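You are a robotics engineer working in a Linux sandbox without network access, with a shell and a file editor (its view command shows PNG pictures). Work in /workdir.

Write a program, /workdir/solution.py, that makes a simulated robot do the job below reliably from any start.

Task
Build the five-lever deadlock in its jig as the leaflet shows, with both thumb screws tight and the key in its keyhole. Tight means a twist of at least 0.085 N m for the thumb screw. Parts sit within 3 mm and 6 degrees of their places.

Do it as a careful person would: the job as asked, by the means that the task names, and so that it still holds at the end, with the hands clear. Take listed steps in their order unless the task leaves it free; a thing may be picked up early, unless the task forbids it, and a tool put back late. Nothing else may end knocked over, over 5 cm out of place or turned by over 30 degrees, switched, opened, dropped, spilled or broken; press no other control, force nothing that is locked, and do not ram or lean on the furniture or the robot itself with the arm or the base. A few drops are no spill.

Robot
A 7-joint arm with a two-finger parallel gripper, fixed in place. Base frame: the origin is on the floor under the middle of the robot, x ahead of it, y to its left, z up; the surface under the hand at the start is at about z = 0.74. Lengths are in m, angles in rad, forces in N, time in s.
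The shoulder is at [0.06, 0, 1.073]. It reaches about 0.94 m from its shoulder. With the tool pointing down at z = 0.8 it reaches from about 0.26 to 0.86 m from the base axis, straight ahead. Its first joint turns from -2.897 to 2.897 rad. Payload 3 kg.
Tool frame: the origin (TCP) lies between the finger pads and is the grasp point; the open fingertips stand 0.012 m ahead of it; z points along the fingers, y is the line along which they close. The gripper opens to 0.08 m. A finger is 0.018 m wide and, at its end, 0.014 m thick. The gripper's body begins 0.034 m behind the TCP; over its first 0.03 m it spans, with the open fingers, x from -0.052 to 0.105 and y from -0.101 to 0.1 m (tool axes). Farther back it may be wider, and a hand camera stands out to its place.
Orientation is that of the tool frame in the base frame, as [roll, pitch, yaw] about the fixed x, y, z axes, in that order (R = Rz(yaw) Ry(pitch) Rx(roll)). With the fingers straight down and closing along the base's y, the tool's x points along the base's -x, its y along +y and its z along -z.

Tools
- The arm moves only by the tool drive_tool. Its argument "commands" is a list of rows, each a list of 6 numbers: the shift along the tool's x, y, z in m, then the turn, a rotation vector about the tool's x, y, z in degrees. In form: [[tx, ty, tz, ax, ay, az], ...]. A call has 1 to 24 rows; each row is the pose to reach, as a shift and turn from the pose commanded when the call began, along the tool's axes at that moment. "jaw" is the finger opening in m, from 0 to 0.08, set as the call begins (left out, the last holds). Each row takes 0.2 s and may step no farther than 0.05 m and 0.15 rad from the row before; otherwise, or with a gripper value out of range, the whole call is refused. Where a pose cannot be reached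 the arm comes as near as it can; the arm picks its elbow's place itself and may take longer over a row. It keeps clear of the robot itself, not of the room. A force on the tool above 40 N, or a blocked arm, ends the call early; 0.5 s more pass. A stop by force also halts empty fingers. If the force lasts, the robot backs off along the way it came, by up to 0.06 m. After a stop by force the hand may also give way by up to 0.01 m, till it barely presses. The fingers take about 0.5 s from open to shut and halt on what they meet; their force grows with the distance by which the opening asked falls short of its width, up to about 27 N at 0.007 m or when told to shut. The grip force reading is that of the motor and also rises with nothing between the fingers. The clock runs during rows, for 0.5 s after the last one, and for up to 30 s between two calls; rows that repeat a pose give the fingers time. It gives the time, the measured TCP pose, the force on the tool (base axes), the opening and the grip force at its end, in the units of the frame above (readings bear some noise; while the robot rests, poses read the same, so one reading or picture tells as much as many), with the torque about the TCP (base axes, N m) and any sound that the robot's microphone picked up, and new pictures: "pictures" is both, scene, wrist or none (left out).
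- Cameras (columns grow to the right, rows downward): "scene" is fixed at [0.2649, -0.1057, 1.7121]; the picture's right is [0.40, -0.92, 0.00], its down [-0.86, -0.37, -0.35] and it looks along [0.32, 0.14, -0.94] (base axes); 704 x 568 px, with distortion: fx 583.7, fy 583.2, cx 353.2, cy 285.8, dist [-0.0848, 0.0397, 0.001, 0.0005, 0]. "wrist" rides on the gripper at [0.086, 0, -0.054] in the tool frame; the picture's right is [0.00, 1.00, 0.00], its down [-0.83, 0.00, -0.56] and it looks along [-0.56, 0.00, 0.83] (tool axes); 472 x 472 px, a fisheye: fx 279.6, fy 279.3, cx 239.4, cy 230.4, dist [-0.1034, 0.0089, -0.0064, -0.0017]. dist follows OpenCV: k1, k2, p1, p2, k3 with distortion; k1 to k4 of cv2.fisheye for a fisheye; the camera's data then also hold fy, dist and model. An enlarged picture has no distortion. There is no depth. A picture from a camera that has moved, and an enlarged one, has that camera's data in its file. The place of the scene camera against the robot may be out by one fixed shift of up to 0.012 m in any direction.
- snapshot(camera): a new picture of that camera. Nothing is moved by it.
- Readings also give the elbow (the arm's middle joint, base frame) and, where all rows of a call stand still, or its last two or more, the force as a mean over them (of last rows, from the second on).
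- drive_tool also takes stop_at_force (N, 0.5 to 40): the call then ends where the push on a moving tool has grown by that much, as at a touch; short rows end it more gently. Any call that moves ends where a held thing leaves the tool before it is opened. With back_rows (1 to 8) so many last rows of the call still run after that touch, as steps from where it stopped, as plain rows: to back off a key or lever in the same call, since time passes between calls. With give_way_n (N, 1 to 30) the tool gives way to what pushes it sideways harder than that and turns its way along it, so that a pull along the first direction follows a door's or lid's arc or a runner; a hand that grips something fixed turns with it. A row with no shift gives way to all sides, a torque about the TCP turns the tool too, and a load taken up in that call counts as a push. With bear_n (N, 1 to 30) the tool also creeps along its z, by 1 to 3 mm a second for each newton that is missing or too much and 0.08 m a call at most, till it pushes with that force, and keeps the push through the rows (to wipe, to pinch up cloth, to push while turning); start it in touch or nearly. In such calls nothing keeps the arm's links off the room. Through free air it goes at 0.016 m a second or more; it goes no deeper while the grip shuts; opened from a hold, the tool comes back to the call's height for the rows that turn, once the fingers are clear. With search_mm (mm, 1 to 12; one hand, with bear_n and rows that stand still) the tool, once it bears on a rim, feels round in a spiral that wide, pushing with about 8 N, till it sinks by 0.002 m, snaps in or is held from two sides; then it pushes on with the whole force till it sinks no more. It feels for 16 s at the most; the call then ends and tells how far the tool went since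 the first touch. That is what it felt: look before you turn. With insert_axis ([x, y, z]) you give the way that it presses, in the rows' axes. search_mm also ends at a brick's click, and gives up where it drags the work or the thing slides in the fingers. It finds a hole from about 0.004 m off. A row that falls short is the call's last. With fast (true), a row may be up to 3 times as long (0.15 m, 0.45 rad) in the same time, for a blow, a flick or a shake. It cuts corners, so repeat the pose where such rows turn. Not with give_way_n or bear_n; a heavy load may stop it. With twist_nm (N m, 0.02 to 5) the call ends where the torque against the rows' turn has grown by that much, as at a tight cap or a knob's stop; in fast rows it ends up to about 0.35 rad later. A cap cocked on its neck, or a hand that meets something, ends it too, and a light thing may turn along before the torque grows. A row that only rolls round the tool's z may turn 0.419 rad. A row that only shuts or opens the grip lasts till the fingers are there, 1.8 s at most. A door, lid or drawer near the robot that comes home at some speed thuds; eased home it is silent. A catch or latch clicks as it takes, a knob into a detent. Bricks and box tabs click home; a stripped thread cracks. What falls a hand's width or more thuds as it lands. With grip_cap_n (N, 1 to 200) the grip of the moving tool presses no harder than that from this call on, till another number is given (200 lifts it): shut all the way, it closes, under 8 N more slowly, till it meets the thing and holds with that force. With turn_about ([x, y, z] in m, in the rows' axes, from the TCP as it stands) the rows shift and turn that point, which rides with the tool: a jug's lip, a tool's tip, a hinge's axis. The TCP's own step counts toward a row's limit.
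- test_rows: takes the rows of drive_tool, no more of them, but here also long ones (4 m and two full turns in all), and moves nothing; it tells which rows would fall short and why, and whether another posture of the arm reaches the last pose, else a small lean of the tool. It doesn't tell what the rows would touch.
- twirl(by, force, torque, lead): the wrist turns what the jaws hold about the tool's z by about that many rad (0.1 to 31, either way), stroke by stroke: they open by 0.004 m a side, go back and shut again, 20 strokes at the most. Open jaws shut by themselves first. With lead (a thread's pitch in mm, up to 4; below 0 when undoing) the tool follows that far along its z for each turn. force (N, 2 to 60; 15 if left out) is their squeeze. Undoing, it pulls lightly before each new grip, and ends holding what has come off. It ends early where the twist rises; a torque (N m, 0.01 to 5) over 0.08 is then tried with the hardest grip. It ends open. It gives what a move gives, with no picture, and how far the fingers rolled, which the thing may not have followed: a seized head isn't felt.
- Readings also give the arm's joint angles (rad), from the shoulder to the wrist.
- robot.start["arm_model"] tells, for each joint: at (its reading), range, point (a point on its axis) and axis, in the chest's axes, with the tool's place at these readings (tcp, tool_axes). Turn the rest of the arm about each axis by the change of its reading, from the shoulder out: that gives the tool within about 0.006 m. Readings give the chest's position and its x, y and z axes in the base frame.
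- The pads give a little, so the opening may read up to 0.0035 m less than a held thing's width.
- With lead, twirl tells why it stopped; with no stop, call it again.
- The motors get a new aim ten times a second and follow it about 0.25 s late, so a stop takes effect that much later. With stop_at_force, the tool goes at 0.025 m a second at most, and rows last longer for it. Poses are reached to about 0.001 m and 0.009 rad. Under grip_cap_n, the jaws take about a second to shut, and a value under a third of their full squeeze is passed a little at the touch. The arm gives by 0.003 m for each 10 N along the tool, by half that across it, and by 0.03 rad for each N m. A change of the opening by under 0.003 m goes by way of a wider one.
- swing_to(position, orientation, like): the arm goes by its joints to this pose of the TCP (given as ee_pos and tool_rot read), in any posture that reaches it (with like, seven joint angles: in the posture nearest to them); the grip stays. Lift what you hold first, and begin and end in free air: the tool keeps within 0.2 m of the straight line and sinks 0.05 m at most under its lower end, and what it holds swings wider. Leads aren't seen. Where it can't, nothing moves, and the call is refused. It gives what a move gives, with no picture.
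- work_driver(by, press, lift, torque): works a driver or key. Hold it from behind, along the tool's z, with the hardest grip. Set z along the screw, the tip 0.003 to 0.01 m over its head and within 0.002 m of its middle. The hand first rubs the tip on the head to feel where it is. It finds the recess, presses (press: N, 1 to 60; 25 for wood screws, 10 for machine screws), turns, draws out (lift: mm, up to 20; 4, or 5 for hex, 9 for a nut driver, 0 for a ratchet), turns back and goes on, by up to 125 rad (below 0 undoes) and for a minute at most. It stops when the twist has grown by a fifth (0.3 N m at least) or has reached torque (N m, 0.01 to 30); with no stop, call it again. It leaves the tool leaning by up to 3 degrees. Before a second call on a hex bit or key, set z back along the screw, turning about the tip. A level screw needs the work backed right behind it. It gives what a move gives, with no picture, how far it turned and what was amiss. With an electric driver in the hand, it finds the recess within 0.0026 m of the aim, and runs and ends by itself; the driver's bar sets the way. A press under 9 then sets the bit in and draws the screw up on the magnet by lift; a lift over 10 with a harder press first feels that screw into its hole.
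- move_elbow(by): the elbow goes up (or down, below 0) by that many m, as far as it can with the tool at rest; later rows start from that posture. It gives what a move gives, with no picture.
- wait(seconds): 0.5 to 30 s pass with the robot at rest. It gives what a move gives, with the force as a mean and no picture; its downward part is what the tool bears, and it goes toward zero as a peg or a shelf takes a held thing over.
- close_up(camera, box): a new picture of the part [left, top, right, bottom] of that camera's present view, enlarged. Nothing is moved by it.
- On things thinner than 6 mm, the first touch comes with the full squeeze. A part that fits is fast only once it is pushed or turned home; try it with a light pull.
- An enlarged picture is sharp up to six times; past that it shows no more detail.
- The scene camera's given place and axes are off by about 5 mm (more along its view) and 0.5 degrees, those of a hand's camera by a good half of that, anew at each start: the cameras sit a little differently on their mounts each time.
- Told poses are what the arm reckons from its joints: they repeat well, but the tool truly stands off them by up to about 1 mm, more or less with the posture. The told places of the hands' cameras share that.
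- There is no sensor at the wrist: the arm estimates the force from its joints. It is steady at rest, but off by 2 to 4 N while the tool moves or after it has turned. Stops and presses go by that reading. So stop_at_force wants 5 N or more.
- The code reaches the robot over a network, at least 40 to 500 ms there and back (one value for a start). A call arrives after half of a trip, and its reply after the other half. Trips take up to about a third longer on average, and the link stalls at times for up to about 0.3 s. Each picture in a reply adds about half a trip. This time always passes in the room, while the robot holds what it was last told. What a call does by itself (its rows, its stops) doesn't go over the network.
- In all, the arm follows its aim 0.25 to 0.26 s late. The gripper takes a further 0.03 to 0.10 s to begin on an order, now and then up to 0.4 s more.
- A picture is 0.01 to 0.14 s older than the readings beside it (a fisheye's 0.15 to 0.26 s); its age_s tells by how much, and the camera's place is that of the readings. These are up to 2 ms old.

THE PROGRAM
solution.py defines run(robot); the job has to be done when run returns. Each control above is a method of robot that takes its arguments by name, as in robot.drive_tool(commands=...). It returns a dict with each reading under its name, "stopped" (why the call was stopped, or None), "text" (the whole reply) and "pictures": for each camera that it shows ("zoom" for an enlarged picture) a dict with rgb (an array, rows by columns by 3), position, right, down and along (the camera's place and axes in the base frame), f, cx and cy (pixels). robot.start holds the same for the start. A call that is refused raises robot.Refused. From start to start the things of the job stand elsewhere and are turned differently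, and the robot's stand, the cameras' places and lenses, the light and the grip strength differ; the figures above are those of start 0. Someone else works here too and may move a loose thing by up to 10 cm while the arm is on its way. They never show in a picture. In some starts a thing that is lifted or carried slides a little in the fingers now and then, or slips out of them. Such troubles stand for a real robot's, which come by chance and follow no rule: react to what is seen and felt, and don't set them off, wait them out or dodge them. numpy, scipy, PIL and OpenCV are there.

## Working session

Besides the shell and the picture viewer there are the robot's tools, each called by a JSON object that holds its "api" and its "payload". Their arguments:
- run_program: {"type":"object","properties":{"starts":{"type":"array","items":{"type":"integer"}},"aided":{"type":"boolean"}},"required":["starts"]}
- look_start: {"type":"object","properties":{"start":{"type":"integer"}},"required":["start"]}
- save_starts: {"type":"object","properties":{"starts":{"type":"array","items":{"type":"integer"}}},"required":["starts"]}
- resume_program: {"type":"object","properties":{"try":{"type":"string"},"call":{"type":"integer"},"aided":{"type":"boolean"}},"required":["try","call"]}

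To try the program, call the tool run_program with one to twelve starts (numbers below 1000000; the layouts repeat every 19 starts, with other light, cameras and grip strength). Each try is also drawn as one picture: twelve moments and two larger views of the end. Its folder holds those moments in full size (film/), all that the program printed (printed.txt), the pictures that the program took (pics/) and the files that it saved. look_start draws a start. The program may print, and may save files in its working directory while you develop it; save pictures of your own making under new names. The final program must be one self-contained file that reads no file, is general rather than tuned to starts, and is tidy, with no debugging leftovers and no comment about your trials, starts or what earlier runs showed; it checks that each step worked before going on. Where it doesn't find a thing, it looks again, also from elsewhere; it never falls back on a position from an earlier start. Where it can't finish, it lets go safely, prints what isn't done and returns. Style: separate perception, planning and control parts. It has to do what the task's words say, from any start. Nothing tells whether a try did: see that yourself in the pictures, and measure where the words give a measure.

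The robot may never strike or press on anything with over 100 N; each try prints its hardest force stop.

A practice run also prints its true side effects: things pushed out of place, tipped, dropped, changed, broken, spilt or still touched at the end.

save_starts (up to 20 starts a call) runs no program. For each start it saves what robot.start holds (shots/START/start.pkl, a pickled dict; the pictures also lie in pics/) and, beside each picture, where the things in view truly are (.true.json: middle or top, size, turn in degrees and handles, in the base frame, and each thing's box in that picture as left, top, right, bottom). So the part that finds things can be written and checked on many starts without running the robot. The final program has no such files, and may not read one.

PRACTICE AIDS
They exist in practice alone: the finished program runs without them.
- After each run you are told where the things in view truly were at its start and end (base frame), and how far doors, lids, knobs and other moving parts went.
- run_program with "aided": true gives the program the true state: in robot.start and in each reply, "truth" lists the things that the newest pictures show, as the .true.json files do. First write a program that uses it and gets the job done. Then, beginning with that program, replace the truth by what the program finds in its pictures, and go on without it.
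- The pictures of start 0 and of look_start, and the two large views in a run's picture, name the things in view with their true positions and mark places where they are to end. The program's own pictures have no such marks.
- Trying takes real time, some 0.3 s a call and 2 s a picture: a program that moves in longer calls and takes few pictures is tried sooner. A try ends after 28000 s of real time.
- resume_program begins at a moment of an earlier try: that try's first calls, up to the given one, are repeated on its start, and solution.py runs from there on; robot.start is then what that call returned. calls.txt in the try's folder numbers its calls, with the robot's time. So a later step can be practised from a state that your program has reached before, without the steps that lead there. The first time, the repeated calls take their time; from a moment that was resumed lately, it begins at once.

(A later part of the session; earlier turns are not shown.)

{"api": "run_program", "payload": {"starts": [171,172,173,174,175]}}

```text
start 171: the program ran to its end; ended at 1197 s after 708 calls; force stops 0; side effects: none; picture: runs/041_start171/film.png
truly, at the start (base frame, m): lock case middle [0.44, 0.089, 0.753], turned 95.0 degrees; bolt keep middle [0.531, 0.212, 0.758], turned 61.0 degrees; dead bolt middle [0.731, 0.043, 0.749], turned 2.0 degrees; red lever middle [0.626, -0.147, 0.759], turned -89.0 degrees; white lever middle [0.565, -0.063, 0.759], turned -86.0 degrees; blue lever middle [0.69, -0.149, 0.759], turned -90.0 degrees; black lever middle [0.566, -0.149, 0.759], turned -90.0 degrees; green lever middle [0.628, -0.061, 0.759], turned -82.0 degrees; spacer plate middle [0.688, -0.073, 0.759], turned -90.0 degrees;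 cover plate middle [0.698, 0.257, 0.759], turned -85.0 degrees; lever key middle [0.736, -0.157, 0.784], turned -90.0 degrees; thumb screw middle [0.536, 0.125, 0.75], turned -53.0 degrees; thumb screw middle [0.57, 0.003, 0.761], turned 55.0 degrees; detent ring middle [0.426, -0.252, 0.752], turned -90.0 degrees; face cap middle [0.496, -0.264, 0.753], turned -90.0 degrees; contact rotor middle [0.426, -0.308, 0.757], turned -90.0 degrees
truly, at the end (base frame, m): lock case middle [0.606, 0.083, 0.763], turned -90.0 degrees; bolt keep middle [0.606, 0.016, 0.76], turned -90.0 degrees; dead bolt middle [0.612, 0.066, 0.761], turned -91.0 degrees; spacer plate middle [0.612, 0.087, 0.769], turned -91.0 degrees; cover plate middle [0.606, 0.083, 0.772], turned -90.0 degrees; lever key middle [0.588, 0.083, 0.786], turned -90.0 degrees; thumb screw middle [0.629, 0.124, 0.772], turned -42.0 degrees; thumb screw middle [0.585, 0.042, 0.772], turned 32.0 degrees; rivet middle [0.576, 0.395, 0.765], turned -90.0 degrees; rivet middle [0.624, 0.395, 0.765], turned -90.0 degrees; face cap middle [0.496, -0.264, 0.753], turned -90.0 degrees; deadlock leaflet middle [0.911, -0.008, 0.873], turned -90.0 degrees; detent ring middle [0.426, -0.252, 0.752], turned -90.0 degrees; locking bar middle [0.576, 0.443, 0.76], turned -90.0 degrees
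The lock is built.

start 172: the program ran to its end; ended at 1387 s after 798 calls; force stops 0; side effects: none; picture: runs/041_start172/film.png
truly, at the start (base frame, m): lock case middle [0.139, 0.525, 0.753], turned 161.0 degrees; bolt keep middle [0.449, 0.635, 0.75], turned 96.0 degrees; dead bolt middle [0.27, 0.531, 0.749], turned 105.0 degrees; red lever middle [0.514, 0.445, 0.759], turned -45.0 degrees; white lever middle [0.417, 0.454, 0.759], turned -46.0 degrees; blue lever middle [0.558, 0.489, 0.759], turned -45.0 degrees; black lever middle [0.462, 0.395, 0.758], turned -45.0 degrees; green lever middle [0.46, 0.499, 0.759], turned -45.0 degrees; spacer plate middle [0.49, 0.53, 0.754], turned -46.0 degrees; cover plate middle [0.277, 0.795, 0.759], turned -45.0 degrees; lever key middle [0.596, 0.515, 0.784], turned -45.0 degrees; thumb screw middle [0.383, 0.379, 0.75], turned -51.0 degrees; thumb screw middle [0.666, 0.598, 0.75], turned 24.0 degrees; locking bar middle [0.059, 0.827, 0.76], turned -45.0 degrees
truly, at the end (base frame, m): lock case middle [0.335, 0.593, 0.763], turned -45.0 degrees; bolt keep middle [0.382, 0.545, 0.76], turned -45.0 degrees; dead bolt middle [0.35, 0.585, 0.761], turned -46.0 degrees; cover plate middle [0.334, 0.593, 0.772], turned -45.0 degrees; lever key middle [0.322, 0.58, 0.786], turned -46.0 degrees; thumb screw middle [0.321, 0.637, 0.772], turned -62.0 degrees; thumb screw middle [0.348, 0.549, 0.772], turned -154.0 degrees; rivet middle [0.093, 0.793, 0.765], turned -45.0 degrees; rivet middle [0.127, 0.827, 0.765], turned -45.0 degrees; deadlock leaflet middle [0.504, 0.849, 0.873], turned -46.0 degrees; face cap middle [0.502, 0.27, 0.753], turned -45.0 degrees; detent ring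 middle [0.444, 0.229, 0.752], turned -45.0 degrees; locking bar middle [0.059, 0.827, 0.76], turned -45.0 degrees
The lock is built.

start 173: the program ran to its end; ended at 1900 s after 1265 calls; force stops 0; side effects: none; picture: runs/041_start173/film.png
truly, at the start (base frame, m): lock case middle [0.209, 0.638, 0.759], turned 159.0 degrees; bolt keep middle [0.523, 0.633, 0.75], turned 83.0 degrees; dead bolt middle [0.487, 0.752, 0.749], turned -30.0 degrees; red lever middle [0.585, 0.445, 0.759], turned -45.0 degrees; white lever middle [0.487, 0.455, 0.759], turned -45.0 degrees; blue lever middle [0.628, 0.489, 0.759], turned -45.0 degrees; black lever middle [0.541, 0.401, 0.759], turned -45.0 degrees; green lever middle [0.531, 0.499, 0.759], turned -45.0 degrees; spacer plate middle [0.572, 0.542, 0.759], turned -43.0 degrees; cover plate middle [0.343, 0.785, 0.759], turned -36.0 degrees; lever key middle [0.667, 0.516, 0.784], turned -45.0 degrees; thumb screw middle [0.355, 0.635, 0.761], turned -3.0 degrees; thumb screw middle [0.343, 0.428, 0.75], turned -145.0 degrees
truly, at the end (base frame, m): lock case middle [0.406, 0.592, 0.763], turned -46.0 degrees; bolt keep middle [0.452, 0.545, 0.76], turned -45.0 degrees; dead bolt middle [0.421, 0.585, 0.761], turned -46.0 degrees; spacer plate middle [0.406, 0.6, 0.769], turned -47.0 degrees; cover plate middle [0.406, 0.592, 0.772], turned -46.0 degrees; lever key middle [0.393, 0.58, 0.786], turned -46.0 degrees; thumb screw middle [0.419, 0.548, 0.772], turned -94.0 degrees; thumb screw middle [0.393, 0.637, 0.772], turned -175.0 degrees; rivet middle [0.163, 0.793, 0.765], turned -45.0 degrees; rivet middle [0.197, 0.827, 0.765], turned -45.0 degrees; face cap middle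 [0.573, 0.27, 0.753], turned -45.0 degrees; deadlock leaflet middle [0.596, 0.846, 0.873], turned -43.0 degrees; detent ring middle [0.515, 0.229, 0.752], turned -45.0 degrees; locking bar middle [0.129, 0.827, 0.76], turned -45.0 degrees
Looking at the lock case again: stopped in row 8: the held thing left the tool; the commanded pose is now the measured one.
Looking at the dead bolt again: stopped in row 7: the held thing left the tool; the commanded pose is now the measured one.
Looking at the dead bolt again: the dead bolt does not go in.
Looking at the dead bolt again: the dead bolt sits too awkwardly in the fingers.
Looking at the dead bolt again: the dead bolt does not go in.
Looking at the cover plate again: stopped in row 19: the held thing left the tool; the commanded pose is now the measured one.
The lock is built.

start 174: the program ran to its end; ended at 1192 s after 698 calls; force stops 0; side effects: none; picture: runs/041_start174/film.png
truly, at the start (base frame, m): lock case middle [0.512, 0.144, 0.76], turned -125.0 degrees; bolt keep middle [0.495, -0.034, 0.75], turned -37.0 degrees; dead bolt middle [0.626, 0.161, 0.757], turned 62.0 degrees; red lever middle [0.628, -0.249, 0.759], turned -90.0 degrees; white lever middle [0.568, -0.174, 0.759], turned -89.0 degrees; blue lever middle [0.69, -0.249, 0.759], turned -90.0 degrees; black lever middle [0.566, -0.249, 0.759], turned -90.0 degrees; green lever middle [0.622, -0.167, 0.759], turned -87.0 degrees; spacer plate middle [0.688, -0.173, 0.759], turned -90.0 degrees; cover plate middle [0.708, 0.166, 0.759], turned -90.0 degrees; lever key middle [0.736, -0.257, 0.784], turned -90.0 degrees; thumb screw middle [0.485, 0.049, 0.75], turned -50.0 degrees; thumb screw middle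 [0.646, 0.077, 0.758], turned 77.0 degrees; detent ring middle [0.426, -0.352, 0.752], turned -90.0 degrees; face cap middle [0.496, -0.364, 0.753], turned -90.0 degrees; contact rotor middle [0.426, -0.408, 0.757], turned -90.0 degrees
truly, at the end (base frame, m): lock case middle [0.606, -0.018, 0.763], turned -91.0 degrees; bolt keep middle [0.606, -0.085, 0.76], turned -90.0 degrees; dead bolt middle [0.612, -0.034, 0.761], turned -91.0 degrees; cover plate middle [0.606, -0.018, 0.772], turned -91.0 degrees; lever key middle [0.588, -0.017, 0.787], turned -91.0 degrees; thumb screw middle [0.629, 0.023, 0.772], turned -57.0 degrees; thumb screw middle [0.584, -0.059, 0.772], turned 49.0 degrees; rivet middle [0.576, 0.295, 0.765], turned -90.0 degrees; rivet middle [0.624, 0.295, 0.765], turned -90.0 degrees; deadlock leaflet middle [0.893, -0.103, 0.873], turned -93.0 degrees; face cap middle [0.496, -0.364, 0.753], turned -90.0 degrees; detent ring middle [0.426, -0.352, 0.752], turned -90.0 degrees; locking bar middle [0.576, 0.343, 0.76], turned -90.0 degrees
The lock is built.

start 175: the program ran to its end; ended at 1329 s after 782 calls; force stops 0; side effects: none; picture: runs/041_start175/film.png
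truly, at the start (base frame, m): lock case middle [0.259, 0.492, 0.753], turned 6.0 degrees; bolt keep middle [0.13, 0.559, 0.75], turned 157.0 degrees; dead bolt middle [0.242, 0.625, 0.757], turned -126.0 degrees; red lever middle [0.506, 0.439, 0.758], turned -45.0 degrees; white lever middle [0.416, 0.455, 0.759], turned -45.0 degrees; blue lever middle [0.558, 0.489, 0.759], turned -45.0 degrees; black lever middle [0.47, 0.401, 0.759], turned -45.0 degrees; green lever middle [0.46, 0.503, 0.759], turned -48.0 degrees; spacer plate middle [0.508, 0.542, 0.759], turned -46.0 degrees; cover plate middle [0.277, 0.795, 0.759], turned -45.0 degrees; lever key middle [0.596, 0.516, 0.784], turned -45.0 degrees; thumb screw middle [0.454, 0.603, 0.75], turned 136.0 degrees; thumb screw middle [0.609, 0.569, 0.75], turned -132.0 degrees; detent ring middle [0.444, 0.229, 0.752], turned -45.0 degrees
truly, at the end (base frame, m): lock case middle [0.335, 0.593, 0.763], turned -46.0 degrees; bolt keep middle [0.382, 0.545, 0.76], turned -45.0 degrees; dead bolt middle [0.35, 0.586, 0.761], turned -46.0 degrees; cover plate middle [0.335, 0.593, 0.772], turned -46.0 degrees; lever key middle [0.322, 0.58, 0.786], turned -46.0 degrees; thumb screw middle [0.322, 0.638, 0.772], turned 109.0 degrees; thumb screw middle [0.348, 0.549, 0.772], turned -177.0 degrees; rivet middle [0.092, 0.793, 0.765], turned -45.0 degrees; deadlock leaflet middle [0.482, 0.835, 0.873], turned -48.0 degrees; rivet middle [0.126, 0.827, 0.765], turned -45.0 degrees; face cap middle [0.502, 0.27, 0.753], turned -45.0 degrees; detent ring middle [0.444, 0.229, 0.752], turned -45.0 degrees; locking bar middle [0.058, 0.827, 0.76], turned -45.0 degrees
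Looking at the black lever again: stopped in row 7: the held thing left the tool; the commanded pose is now the measured one.
The lock is built.
```

View /workdir/runs/041_start173/film.png

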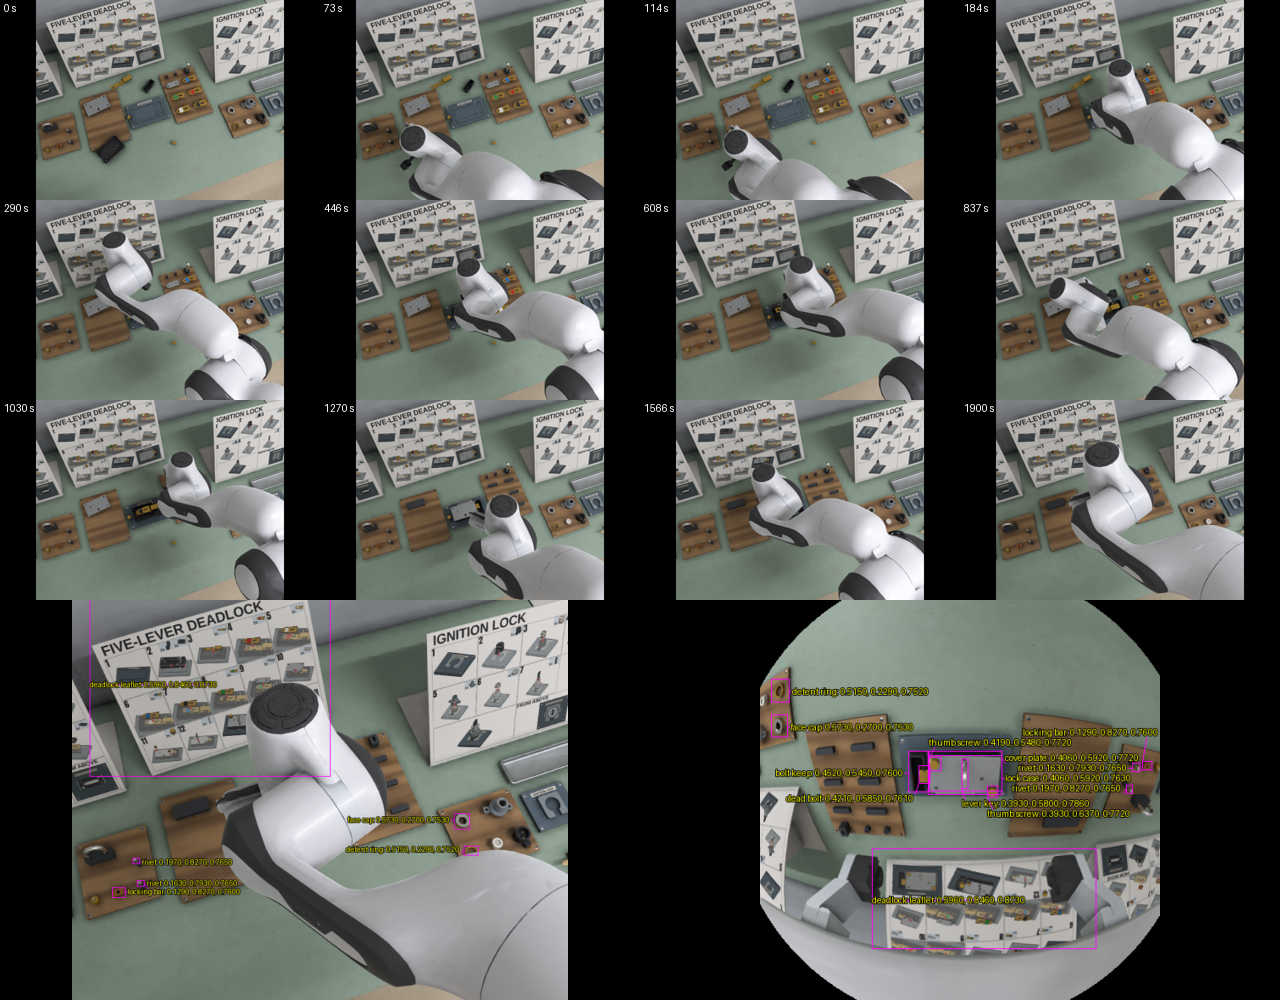

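View /workdir/runs/041_start174/film.png

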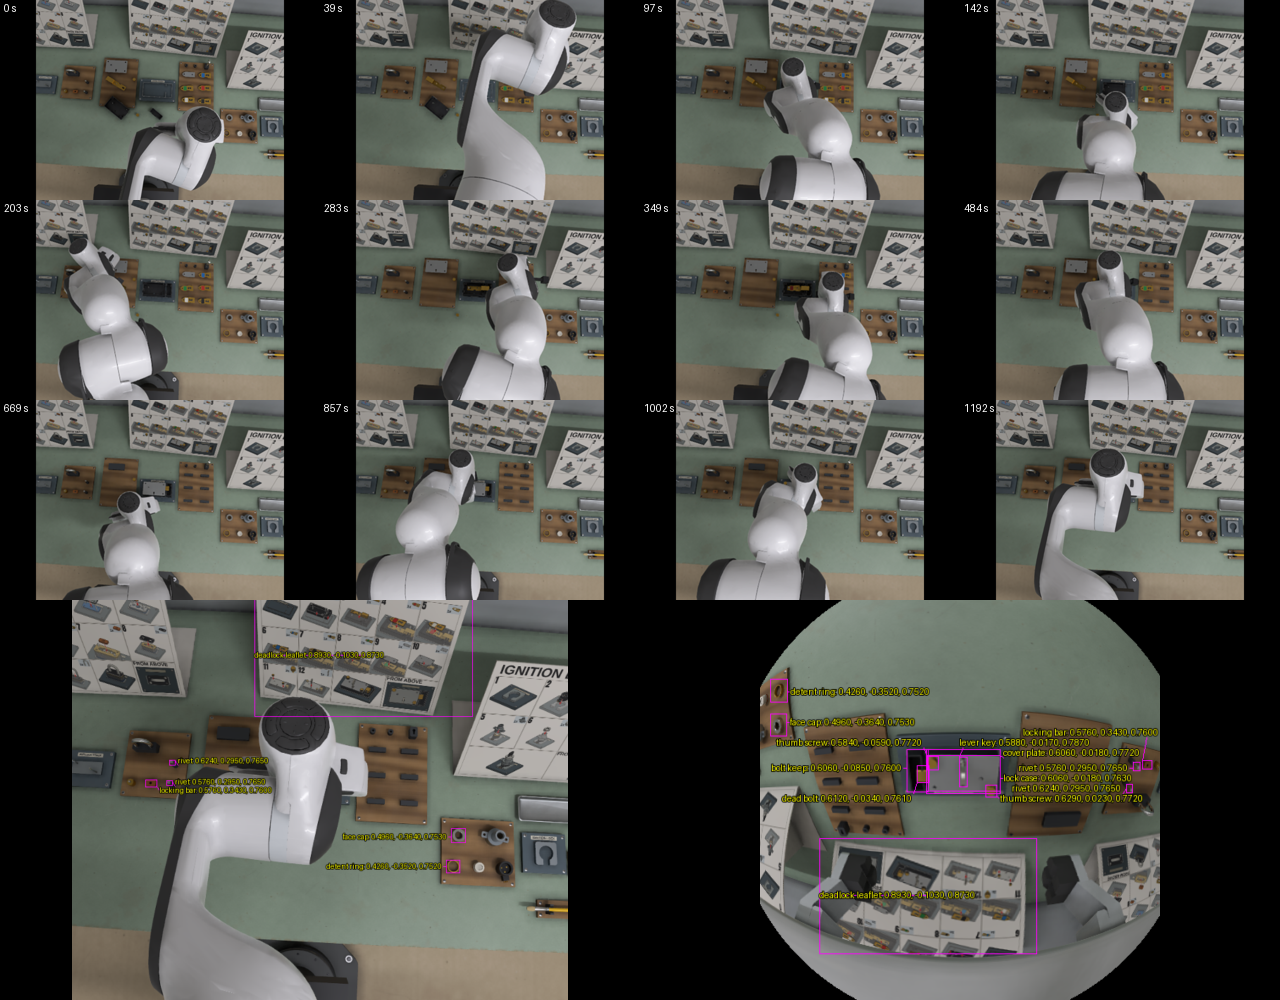

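{"api": "run_program", "payload": {"starts": [176,177,178,179,180]}}

```text
start 176: the program ran to its end; ended at 1404 s after 786 calls; force stops 0; side effects: none; picture: runs/042_start176/film.png
truly, at the start (base frame, m): lock case middle [0.52, 0.306, 0.761], turned -176.0 degrees; bolt keep middle [0.415, 0.153, 0.75], turned -99.0 degrees; dead bolt middle [0.514, 0.403, 0.753], turned -173.0 degrees; red lever middle [0.628, -0.099, 0.759], turned -90.0 degrees; white lever middle [0.557, -0.011, 0.758], turned -90.0 degrees; blue lever middle [0.69, -0.099, 0.759], turned -90.0 degrees; black lever middle [0.57, -0.096, 0.759], turned -88.0 degrees; green lever middle [0.617, -0.022, 0.757], turned -90.0 degrees; spacer plate middle [0.692, -0.019, 0.759], turned -97.0 degrees; cover plate middle [0.707, 0.307, 0.759], turned -91.0 degrees; lever key middle [0.736, -0.107, 0.784], turned -90.0 degrees; thumb screw middle [0.697, 0.145, 0.75], turned -173.0 degrees; thumb screw middle [0.416, -0.14, 0.75], turned 84.0 degrees; detent ring middle [0.426, -0.202, 0.752], turned -90.0 degrees; face cap middle [0.496, -0.214, 0.753], turned -90.0 degrees; contact rotor middle [0.426, -0.258, 0.757], turned -90.0 degrees
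truly, at the end (base frame, m): lock case middle [0.606, 0.132, 0.763], turned -91.0 degrees; bolt keep middle [0.605, 0.065, 0.76], turned -89.0 degrees; dead bolt middle [0.611, 0.115, 0.761], turned -91.0 degrees; cover plate middle [0.606, 0.132, 0.772], turned -91.0 degrees; lever key middle [0.588, 0.132, 0.786], turned -91.0 degrees; thumb screw middle [0.629, 0.172, 0.772], turned 170.0 degrees; thumb screw middle [0.584, 0.091, 0.772], turned 126.0 degrees; rivet middle [0.576, 0.445, 0.765], turned -90.0 degrees; rivet middle [0.624, 0.445, 0.765], turned -90.0 degrees; deadlock leaflet middle [0.905, 0.127, 0.873], turned -88.0 degrees; face cap middle [0.496, -0.214, 0.753], turned -90.0 degrees; detent ring middle [0.426, -0.202, 0.752], turned -90.0 degrees; locking bar middle [0.576, 0.493, 0.76], turned -90.0 degrees
Looking at the dead bolt again: the dead bolt sits too awkwardly in the fingers.
The lock is built.

start 177: the program ran to its end; ended at 1400 s after 830 calls; force stops 0; side effects: none; picture: runs/042_start177/film.png
truly, at the start (base frame, m): lock case middle [0.5, 0.396, 0.761], turned 57.0 degrees; bolt keep middle [0.688, 0.121, 0.75], turned -76.0 degrees; dead bolt middle [0.47, 0.223, 0.755], turned -167.0 degrees; red lever middle [0.568, -0.049, 0.758], turned -90.0 degrees; white lever middle [0.508, 0.036, 0.759], turned -90.0 degrees; blue lever middle [0.64, -0.049, 0.759], turned -90.0 degrees; black lever middle [0.516, -0.049, 0.759], turned -90.0 degrees; green lever middle [0.582, 0.029, 0.759], turned -85.0 degrees; spacer plate middle [0.638, 0.027, 0.759], turned -90.0 degrees; cover plate middle [0.649, 0.362, 0.759], turned -90.0 degrees; lever key middle [0.686, -0.057, 0.784], turned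 -90.0 degrees; thumb screw middle [0.402, 0.097, 0.75], turned 142.0 degrees; thumb screw middle [0.437, 0.144, 0.75], turned -44.0 degrees; face cap middle [0.446, -0.164, 0.753], turned -90.0 degrees; detent ring middle [0.376, -0.152, 0.752], turned -90.0 degrees; contact rotor middle [0.376, -0.208, 0.757], turned -90.0 degrees
truly, at the end (base frame, m): lock case middle [0.556, 0.181, 0.763], turned -90.0 degrees; bolt keep middle [0.555, 0.115, 0.76], turned -90.0 degrees; dead bolt middle [0.562, 0.165, 0.761], turned -91.0 degrees; spacer plate middle [0.562, 0.186, 0.769], turned -92.0 degrees; cover plate middle [0.556, 0.181, 0.772], turned -90.0 degrees; lever key middle [0.538, 0.181, 0.786], turned -90.0 degrees; thumb screw middle [0.535, 0.141, 0.772], turned 129.0 degrees; thumb screw middle [0.579, 0.222, 0.772], turned -58.0 degrees; rivet middle [0.526, 0.495, 0.765], turned -90.0 degrees; rivet middle [0.574, 0.495, 0.765], turned -90.0 degrees; deadlock leaflet middle [0.857, 0.203, 0.873], turned -83.0 degrees; face cap middle [0.446, -0.164, 0.753], turned -90.0 degrees; detent ring middle [0.376, -0.152, 0.752], turned -90.0 degrees; locking bar middle [0.526, 0.543, 0.76], turned -90.0 degrees
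The lock is built.

start 178: the program ran to its end; ended at 1677 s after 808 calls; force stops 0; side effects: none; picture: runs/042_start178/film.png
truly, at the start (base frame, m): lock case middle [0.482, 0.205, 0.758], turned -21.0 degrees; bolt keep middle [0.729, -0.057, 0.75], turned 173.0 degrees; dead bolt middle [0.496, 0.073, 0.754], turned -133.0 degrees; red lever middle [0.628, -0.249, 0.759], turned -90.0 degrees; white lever middle [0.566, -0.173, 0.759], turned -90.0 degrees; blue lever middle [0.69, -0.249, 0.759], turned -90.0 degrees; black lever middle [0.566, -0.249, 0.759], turned -90.0 degrees; green lever middle [0.618, -0.164, 0.758], turned -83.0 degrees; spacer plate middle [0.67, -0.158, 0.749], turned -90.0 degrees; cover plate middle [0.708, 0.166, 0.759], turned -90.0 degrees; lever key middle [0.736, -0.257, 0.784], turned -90.0 degrees; thumb screw middle [0.585, 0.007, 0.761], turned -13.0 degrees; thumb screw middle [0.511, 0.005, 0.75], turned -52.0 degrees; detent ring middle [0.426, -0.352, 0.752], turned -90.0 degrees; contact rotor middle [0.426, -0.408, 0.757], turned -90.0 degrees; switch base middle [0.419, -0.468, 0.76], turned -78.0 degrees
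truly, at the end (base frame, m): lock case middle [0.606, -0.018, 0.763], turned -91.0 degrees; bolt keep middle [0.605, -0.085, 0.76], turned -90.0 degrees; dead bolt middle [0.611, -0.035, 0.761], turned -91.0 degrees; cover plate middle [0.606, -0.019, 0.772], turned -91.0 degrees; lever key middle [0.588, -0.018, 0.786], turned -91.0 degrees; thumb screw middle [0.628, 0.022, 0.772], turned -26.0 degrees; thumb screw middle [0.584, -0.059, 0.772], turned -96.0 degrees; rivet middle [0.576, 0.295, 0.765], turned -90.0 degrees; deadlock leaflet middle [0.878, -0.096, 0.873], turned -92.0 degrees; rivet middle [0.624, 0.295, 0.765], turned -90.0 degrees; face cap middle [0.496, -0.364, 0.753], turned -90.0 degrees; detent ring middle [0.426, -0.352, 0.752], turned -90.0 degrees; locking bar middle [0.576, 0.343, 0.76], turned -90.0 degrees
Looking at the spacer plate again: stopped in row 6: the held thing left the tool; the commanded pose is now the measured one.
The lock is built.

start 179: the program ran to its end; ended at 1450 s after 843 calls; force stops 0; side effects: none; picture: runs/042_start179/film.png
truly, at the start (base frame, m): lock case middle [0.183, 0.599, 0.753], turned -91.0 degrees; bolt keep middle [0.282, 0.5, 0.75], turned -150.0 degrees; dead bolt middle [0.436, 0.765, 0.753], turned 177.0 degrees; red lever middle [0.549, 0.48, 0.759], turned -45.0 degrees; white lever middle [0.447, 0.493, 0.759], turned -45.0 degrees; blue lever middle [0.593, 0.524, 0.759], turned -45.0 degrees; black lever middle [0.503, 0.435, 0.759], turned -46.0 degrees; green lever middle [0.496, 0.534, 0.759], turned -45.0 degrees; spacer plate middle [0.549, 0.595, 0.749], turned -47.0 degrees; cover plate middle [0.311, 0.821, 0.759], turned -46.0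 degrees; lever key middle [0.631, 0.551, 0.784], turned -45.0 degrees; thumb screw middle [0.414, 0.632, 0.757], turned 135.0 degrees; thumb screw middle [0.463, 0.653, 0.75], turned -18.0 degrees; rivet middle [0.128, 0.828, 0.765], turned -45.0 degrees
truly, at the end (base frame, m): lock case middle [0.369, 0.628, 0.763], turned -45.0 degrees; bolt keep middle [0.418, 0.581, 0.76], turned -45.0 degrees; dead bolt middle [0.385, 0.621, 0.761], turned -45.0 degrees; cover plate middle [0.369, 0.628, 0.772], turned -45.0 degrees; lever key middle [0.357, 0.616, 0.786], turned -46.0 degrees; thumb screw middle [0.383, 0.584, 0.772], turned 97.0 degrees; thumb screw middle [0.356, 0.673, 0.772], turned -33.0 degrees; rivet middle [0.128, 0.828, 0.765], turned -45.0 degrees; rivet middle [0.162, 0.862, 0.765], turned -45.0 degrees; deadlock leaflet middle [0.559, 0.873, 0.873], turned -42.0 degrees; face cap middle [0.537, 0.306, 0.753], turned -45.0 degrees; detent ring middle [0.479, 0.265, 0.752], turned -45.0 degrees; locking bar middle [0.094, 0.862, 0.76], turned -45.0 degrees
The lock is built.

start 180: the program ran to its end; ended at 1273 s after 773 calls; force stops 0; side effects: none; picture: runs/042_start180/film.png
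truly, at the start (base frame, m): lock case middle [0.54, 0.574, 0.753], turned -124.0 degrees; bolt keep middle [0.48, 0.299, 0.756], turned 161.0 degrees; dead bolt middle [0.312, 0.429, 0.749], turned 143.0 degrees; red lever middle [0.62, 0.339, 0.759], turned -45.0 degrees; white lever middle [0.522, 0.349, 0.759], turned -41.0 degrees; blue lever middle [0.664, 0.383, 0.759], turned -45.0 degrees; black lever middle [0.576, 0.295, 0.759], turned -45.0 degrees; green lever middle [0.559, 0.388, 0.759], turned -56.0 degrees; spacer plate middle [0.609, 0.435, 0.759], turned -45.0 degrees; cover plate middle [0.375, 0.681, 0.759], turned -39.0 degrees; lever key middle [0.702, 0.41, 0.784], turned -45.0 degrees; thumb screw middle [0.424, 0.382, 0.75], turned 178.0 degrees; thumb screw middle [0.437, 0.513, 0.761], turned 54.0 degrees; rivet middle [0.198, 0.687, 0.765], turned -45.0 degrees; rivet middle [0.232, 0.721, 0.765], turned -45.0 degrees; locking bar middle [0.164, 0.721, 0.76], turned -45.0 degrees
truly, at the end (base frame, m): lock case middle [0.441, 0.487, 0.763], turned -46.0 degrees; bolt keep middle [0.488, 0.44, 0.76], turned -45.0 degrees; dead bolt middle [0.456, 0.479, 0.761], turned -46.0 degrees; cover plate middle [0.441, 0.486, 0.772], turned -46.0 degrees; lever key middle [0.428, 0.474, 0.786], turned -46.0 degrees; thumb screw middle [0.454, 0.443, 0.772], turned 146.0 degrees; thumb screw middle [0.428, 0.532, 0.772], turned 30.0 degrees; rivet middle [0.198, 0.687, 0.765], turned -45.0 degrees; rivet middle [0.232, 0.721, 0.765], turned -45.0 degrees; face cap middle [0.608, 0.164, 0.753], turned -45.0 degrees; detent ring middle [0.55, 0.123, 0.752], turned -45.0 degrees; deadlock leaflet middle [0.622, 0.76, 0.873], turned -47.0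 degrees; locking bar middle [0.164, 0.721, 0.76], turned -45.0 degrees
Looking at the dead bolt again: stopped in row 8: the held thing left the tool; the commanded pose is now the measured one.
The lock is built.
```

```bash
cd /workdir && ls runs/042_start180 runs/042_start180/film && ls runs/042_start180/pics | tail -8 && cat mont.py && for s in 041_start171 041_start172 041_start173 041_start174 041_start175 042_start176 042_start177 042_start178 042_start179 042_start180; do echo $s; grep -i twirl runs/$s/calls.txt | cut -c1-200; done
```

```text
runs/042_start180:
calls.txt
film
film.png
pics
printed.txt
solution.py

runs/042_start180/film:
00_0s.png
01_38s.png
02_120s.png
03_152s.png
04_213s.png
05_297s.png
06_422s.png
07_584s.png
08_803s.png
09_946s.png
10_1109s.png
11_1273s.png
797_zoom.json
797_zoom.png
820_zoom.json
820_zoom.png
824_zoom.json
824_zoom.png
826_zoom.json
826_zoom.png
import sys,cv2,numpy as np
def mont(out,files,cols=3,size=None,labels=True):
    ims=[]
    for f in files:
        im=cv2.imread(f) if isinstance(f,str) else f.copy()
        if size: im=cv2.resize(im,(size,int(size*im.shape[0]/im.shape[1])),interpolation=cv2.INTER_AREA if size<im.shape[1] else cv2.INTER_CUBIC)
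        if isinstance(f,str) and labels: cv2.putText(im,f.split('/')[-1][:-4],(3,12),0,0.4,(0,255,255),1)
        ims.append(im)
    h=max(i.shape[0] for i in ims); w=max(i.shape[1] for i in ims)
    ims=[cv2.copyMakeBorder(i,0,h-i.shape[0],0,w-i.shape[1],0) for i in ims]
    while len(ims)%cols: ims.append(ims[0]*0)
    cv2.imwrite(out,np.vstack([np.hstack(ims[i:i+cols]) for i in range(0,len(ims),cols)]))
if __name__=='__main__':
    mont(sys.argv[1],sys.argv[4:],int(sys.argv[2]),int(sys.argv[3]) or None)
041_start171
542 868.7 s twirl
637 1092.8 s twirl
041_start172
584 900.4 s twirl
628 1020.6 s twirl
728 1286.8 s twirl
041_start173
1068 1469.5 s twirl
1098 1565.9 s twirl
1194 1795.5 s twirl
041_start174
540 856.9 s twirl
629 1090.9 s twirl
041_start175
606 967.2 s twirl
716 1230.3 s twirl
042_start176
624 1051.0 s twirl
719 1297.8 s twirl
042_start177
666 1060.5 s twirl
764 1299.5 s twirl
042_start178
646 1286.5 s twirl
741 1550.9 s twirl
042_start179
650 1047.9 s twirl
777 1348.8 s twirl
042_start180
598 945.8 s twirl
705 1173.0 s twirl
```

```bash
cd /workdir && F=""; for s in 041_start171 041_start172 041_start173 041_start174 041_start175 042_start176 042_start177 042_start178 042_start179 042_start180; do f=$(ls runs/$s/pics/*.png | sort -V | tail -1); F="$F $f"; done; echo $F; python mont.py pics/b.png 4 380 $F; grep -n "def tighten" -A48 solution.py
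```

```text
runs/041_start171/pics/759_zoom.png runs/041_start172/pics/854_zoom.png runs/041_start173/pics/1328_zoom.png runs/041_start174/pics/752_zoom.png runs/041_start175/pics/838_zoom.png runs/042_start176/pics/843_zoom.png runs/042_start177/pics/887_zoom.png runs/042_start178/pics/867_zoom.png runs/042_start179/pics/898_zoom.png runs/042_start180/pics/826_zoom.png
2162:    def tighten(self, screw, height):
2163-        """Turns the screw down from that height above its seat. True if the torque was felt.
2164-
2165-        Should that have been a false stop, the last strokes go the rest of the way, till the fingers slip.
2166-        """
2167-        arm, tool = self.arm, plan_twirl(self.world, screw)
2168-        self.travel(raised(tool, 18), gap=SCREW_GAP)
2169-        if not arm.ease_to(tool, 4):
2170-            raise Mishap(f"the fingers cannot get at the {screw.name}")
2171-        self.strokes(tool, height - self.RUN_UP)
2172-        turns, felt = arm.twirl(3, self.TORQUE, self.PITCH)
2173-        arm.move(raised(arm.aim, 12), gap=SCREW_GAP, stride=6, rest=0)
2174-        arm.centre_wrist()
2175-        arm.move(raised(tool, 12))
2176-        if arm.ease_to(tool, 4):
2177-            self.strokes(tool, max(self.RUN_UP - turns * self.PITCH, 0) + 0.3)
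2178-        arm.move(raised(tool, 25), stride=8, rest=0)
2179-        return felt
2180-
2181-
2182-class Job:
2183-    TRIES = 24      # steps for one part
2184-    PATIENCE = 6    # how often the same mishap may befall it
2185-
2186-    def __init__(self, robot):
2187-        self.arm = Arm(robot)
2188-        self.cameras, self.world = Cameras(robot, self.arm), World(self.arm.kinematics)
2189-        self.scout = Scout(self.arm, self.cameras, self.world)
2190-        self.fitter = Fitter(self.arm, self.cameras, self.world, self.scout.travel)
2191-        self.screwer = Screwer(self.arm, self.world, self.scout.travel)
2192-        self.torque_felt, self.presses = {screw: [] for screw in THUMB_SCREWS}, Counter()
2193-
2194-    def plan(self, part):
2195-        """The next step toward seating the part: it goes in, or it or a thing in its way is set aside."""
2196-        world = self.world
2197-        if part in (*STACK, SPACER_PLATE) and world.hangs_on_pivot(part) and self.presses[part] < 3:
2198-            self.presses[part] += 1
2199-            return self.fitter.push, plan_press(world, part)
2200-        transfer = plan_insertion(world, part, world.sightings[part].pose)
2201-        if is_free(transfer):
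2202-            return self.fitter.insert, transfer
2203-        for _ in range(3):
2204-            mover = transfer.blockers[0] if transfer else part
2205-            if mover is not part:
2206-                self.scout.locate(mover)
2207-            transfer = ParkingPlanner(world, mover, world.sightings[mover].pose).best(mover is part)
2208-            if not transfer or is_free(transfer):
2209-                break
2210-        strained = is_free(transfer) and transfer.cost > 40 and is_far(world.sightings[mover])
```

View /workdir/pics/b.png

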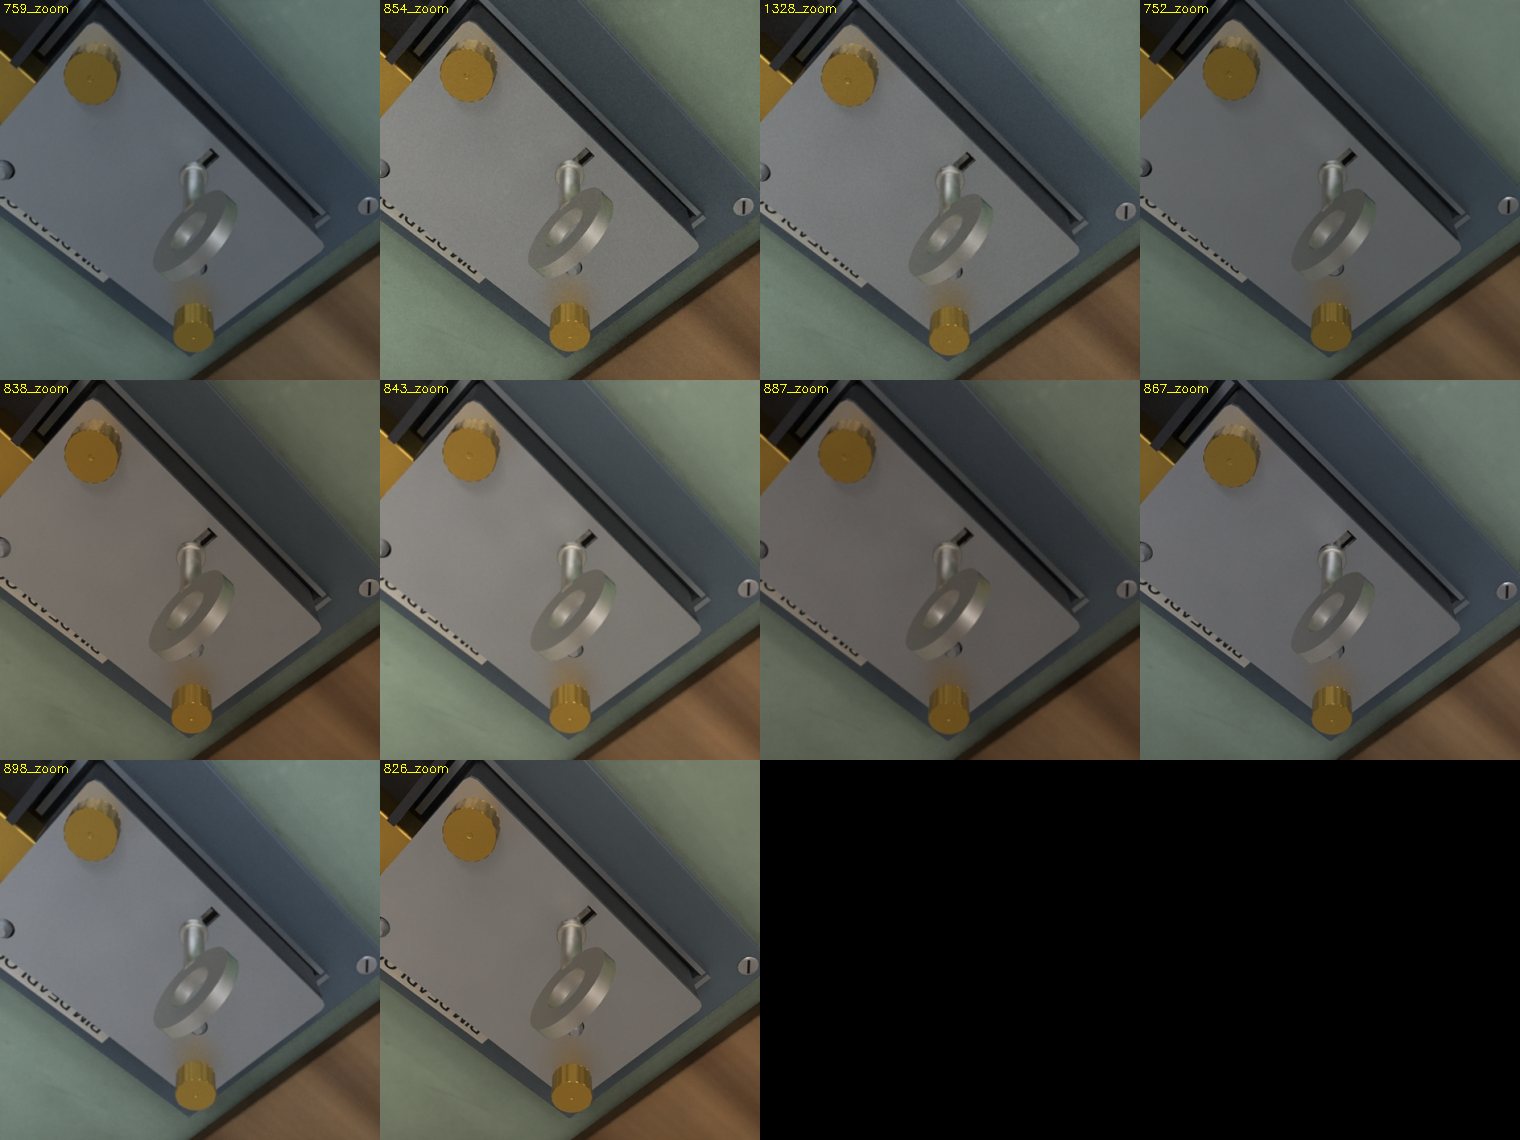

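```bash
cd /workdir && cat runs/040_start166/printed.txt; echo ---; cat runs/040_start170/printed.txt; echo ---; cat runs/040_start163/printed.txt; echo ---; sed -n 2210,2307p solution.py; grep -nE "open\(|imwrite|pickle|truth|np\.(load|save)|import os|start [0-9]|layout" solution.py; python -m pyflakes solution.py 2>&1 | head
```

```text
Looking at the lock case again: the dead bolt is stuck fast.
Looking at the lock case again: the dead bolt is stuck fast.
Stopped: the dead bolt is stuck fast.
Not fitted: lock case, bolt keep, dead bolt, red lever, white lever, blue lever, black lever, green lever, spacer plate, cover plate, thumb screw 1, thumb screw 2, key.
---
Looking at the dead bolt again: the dead bolt is stuck fast.
Looking at the dead bolt again: the dead bolt is stuck fast.
Stopped: the dead bolt is stuck fast.
Not fitted: dead bolt, red lever, white lever, blue lever, black lever, green lever, spacer plate, cover plate, thumb screw 1, thumb screw 2, key.
---
Looking at the bolt keep again: stopped in row 20: the held thing left the tool; the commanded pose is now the measured one.
Looking at the red lever again: stopped in row 10: the held thing left the tool; the commanded pose is now the measured one.
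Looking at the red lever again: the fingers have missed the red lever.
Looking at the red lever again: the fingers have missed the red lever.
Looking at the red lever again: the fingers have missed the red lever.
The lock is built.
---
        strained = is_free(transfer) and transfer.cost > 40 and is_far(world.sightings[mover])
        drag = (strained or not is_free(transfer)) and plan_drag(world, mover)
        if drag:
            return self.fitter.push, drag
        if is_free(transfer):
            return self.fitter.set_aside, transfer
        raise Mishap(f"the hand cannot get at the {mover.name}")

    def advance_screw(self, screw):
        """The same for a screw that stands in its hole."""
        world, felt = self.world, self.torque_felt[screw]
        down = bool(felt) and world.is_seated(screw)
        if down and (felt[-1] or len(felt) >= 3):
            return True
        felt.append(self.screwer.tighten(screw, 0.4 if down else world.offset(screw)[2]))
        world.sightings[screw] = Sighting(SCREW, world.seat(screw))
        return False

    def advance(self, part):
        """Looks at the part and takes the step that it needs; True once it needs none."""
        self.scout.tend_elbow()
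        self.scout.locate(part)
        if part.round and self.world.is_seated(part, part.fall):
            return self.advance_screw(part)
        if not self.world.is_seated(part):
            action, plan = self.plan(part)
            action(plan)
        elif part is DEAD_BOLT and self.world.offset(part)[0] < -0.6:
            self.fitter.push(plan_throw(self.world))
        else:
            return True
        return False

    def mount(self, part):
        mishaps = Counter()
        for _ in range(self.TRIES):
            try:
                if self.advance(part):
                    self.world.built.append(part)
                    return
            except Mishap as mishap:
                mishaps[str(mishap)] += 1
                if mishaps[str(mishap)] > self.PATIENCE:
                    raise
                print(f"Looking at the {part.name} again: {mishap}.")
                self.make_safe()
                if isinstance(mishap, Displaced) and BOLT_KEEP in self.world.built:
                    self.restore(COVER_PLATE if COVER_PLATE in self.world.built else LOCK_CASE)
        raise Trouble(f"the {part.name} will not go in")

    def restore(self, part):
        """Looks at a part again that has been built, and puts it back if it has left its seat."""
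        world = self.world
        contents = [other for other in world.built if part is LOCK_CASE and other not in (LOCK_CASE, BOLT_KEEP)]
        world.built = [other for other in world.built if other not in (part, *contents)]
        for other in contents:
            del world.sightings[other]
        self.mount(part)
        world.built += contents
        world.sightings.update({other: Sighting(other.shape, world.seat(other)) for other in contents})

    def make_safe(self):
        for _ in range(3):
            with suppress(Mishap):
                self.fitter.recover()
                return
        raise Trouble("the hand cannot be got free")

    def build(self):
        self.scout.find_station()
        self.scout.calibrate()
        self.scout.survey()
        for part in LEAFLET_ORDER:
            self.mount(part)
        self.scout.stand_back()

    def give_up(self, reason):
        print(f"Stopped: {reason}.")
        if self.world.station is not None:
            with suppress(Trouble, Mishap):
                self.make_safe()
                self.scout.stand_back()

    def report(self):
        missing = [part.name for part in LEAFLET_ORDER if part not in self.world.built]
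        print(f"Not fitted: {', '.join(missing)}." if missing else "The lock is built.")
        for screw, felt in self.torque_felt.items():
            if screw in self.world.built and not felt[-1]:
                print(f"The {screw.name} is down and turned as hard as the fingers can, but its torque was not felt.")


def run(robot):
    job = Job(robot)
    try:
        job.build()
    except (Trouble, Mishap) as reason:
        job.give_up(reason)
    job.report()
python3.13: No module named pyflakes
```

View /workdir/pics/a.png

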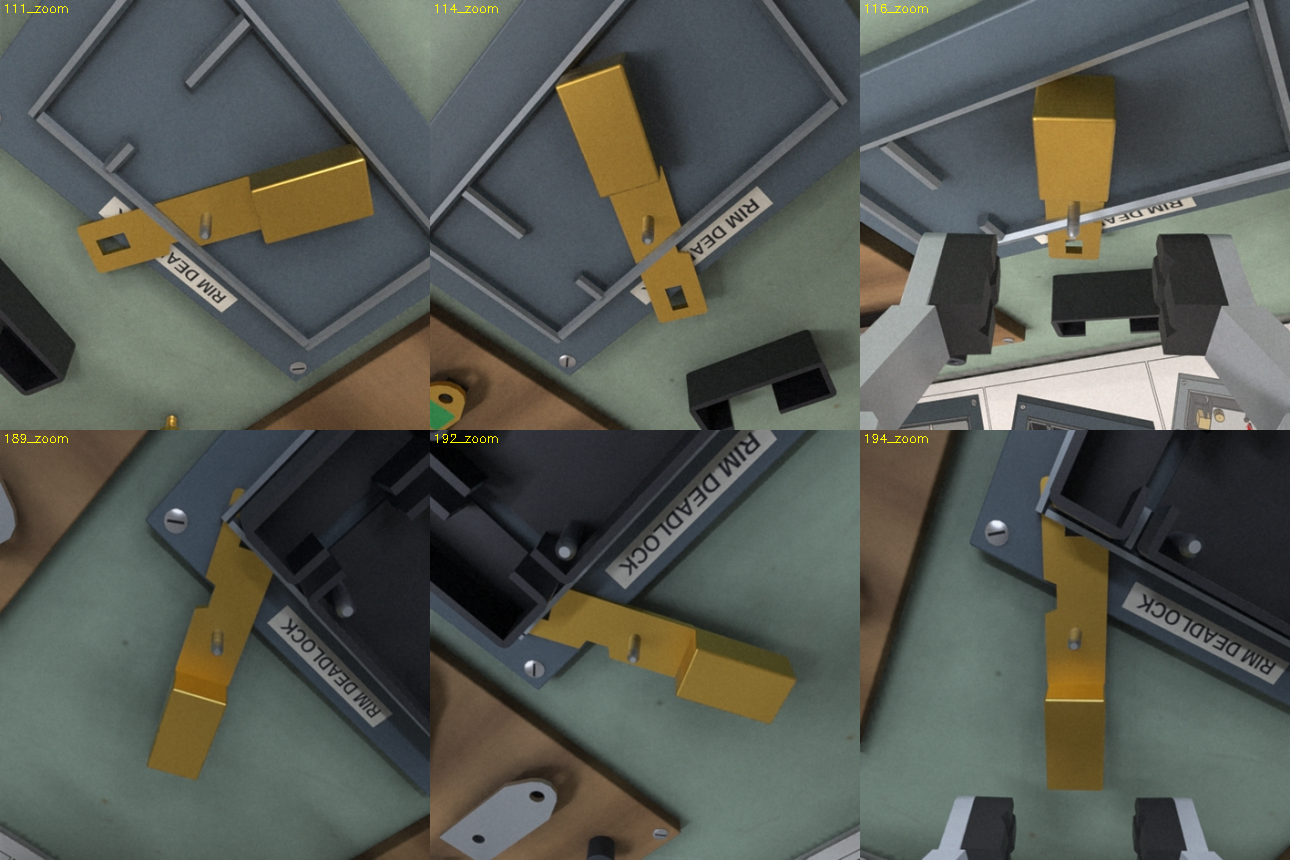

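```bash
cd /workdir && for d in runs/040_* runs/041_* runs/042_*; do cmp -s solution.py $d/solution.py && same=same || same=DIFF; echo "$d $same slips=$(grep -c 'left the tool' $d/printed.txt) built=$(grep -c 'lock is built' $d/printed.txt) unfelt=$(grep -c 'not felt' $d/printed.txt)"; done; grep -n "TORQUE" solution.py | head -2; python -m py_compile solution.py && echo compiles
```

```text
runs/040_start162 same slips=3 built=1 unfelt=0
runs/040_start163 same slips=2 built=1 unfelt=0
runs/040_start164 same slips=0 built=1 unfelt=0
runs/040_start165 same slips=2 built=1 unfelt=0
runs/040_start166 same slips=0 built=0 unfelt=0
runs/040_start167 same slips=1 built=1 unfelt=0
runs/040_start168 same slips=0 built=1 unfelt=0
runs/040_start169 same slips=0 built=1 unfelt=0
runs/040_start170 same slips=0 built=0 unfelt=0
runs/041_start171 same slips=0 built=1 unfelt=0
runs/041_start172 same slips=0 built=1 unfelt=0
runs/041_start173 same slips=3 built=1 unfelt=0
runs/041_start174 same slips=0 built=1 unfelt=0
runs/041_start175 same slips=1 built=1 unfelt=0
runs/042_start176 same slips=0 built=1 unfelt=0
runs/042_start177 same slips=0 built=1 unfelt=0
runs/042_start178 same slips=1 built=1 unfelt=0
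runs/042_start179 same slips=0 built=1 unfelt=0
runs/042_start180 same slips=1 built=1 unfelt=0
2145:    TORQUE = 0.12    # N m, safely above the 0.085 that counts as tight
2172:        turns, felt = arm.twirl(3, self.TORQUE, self.PITCH)
compiles
```

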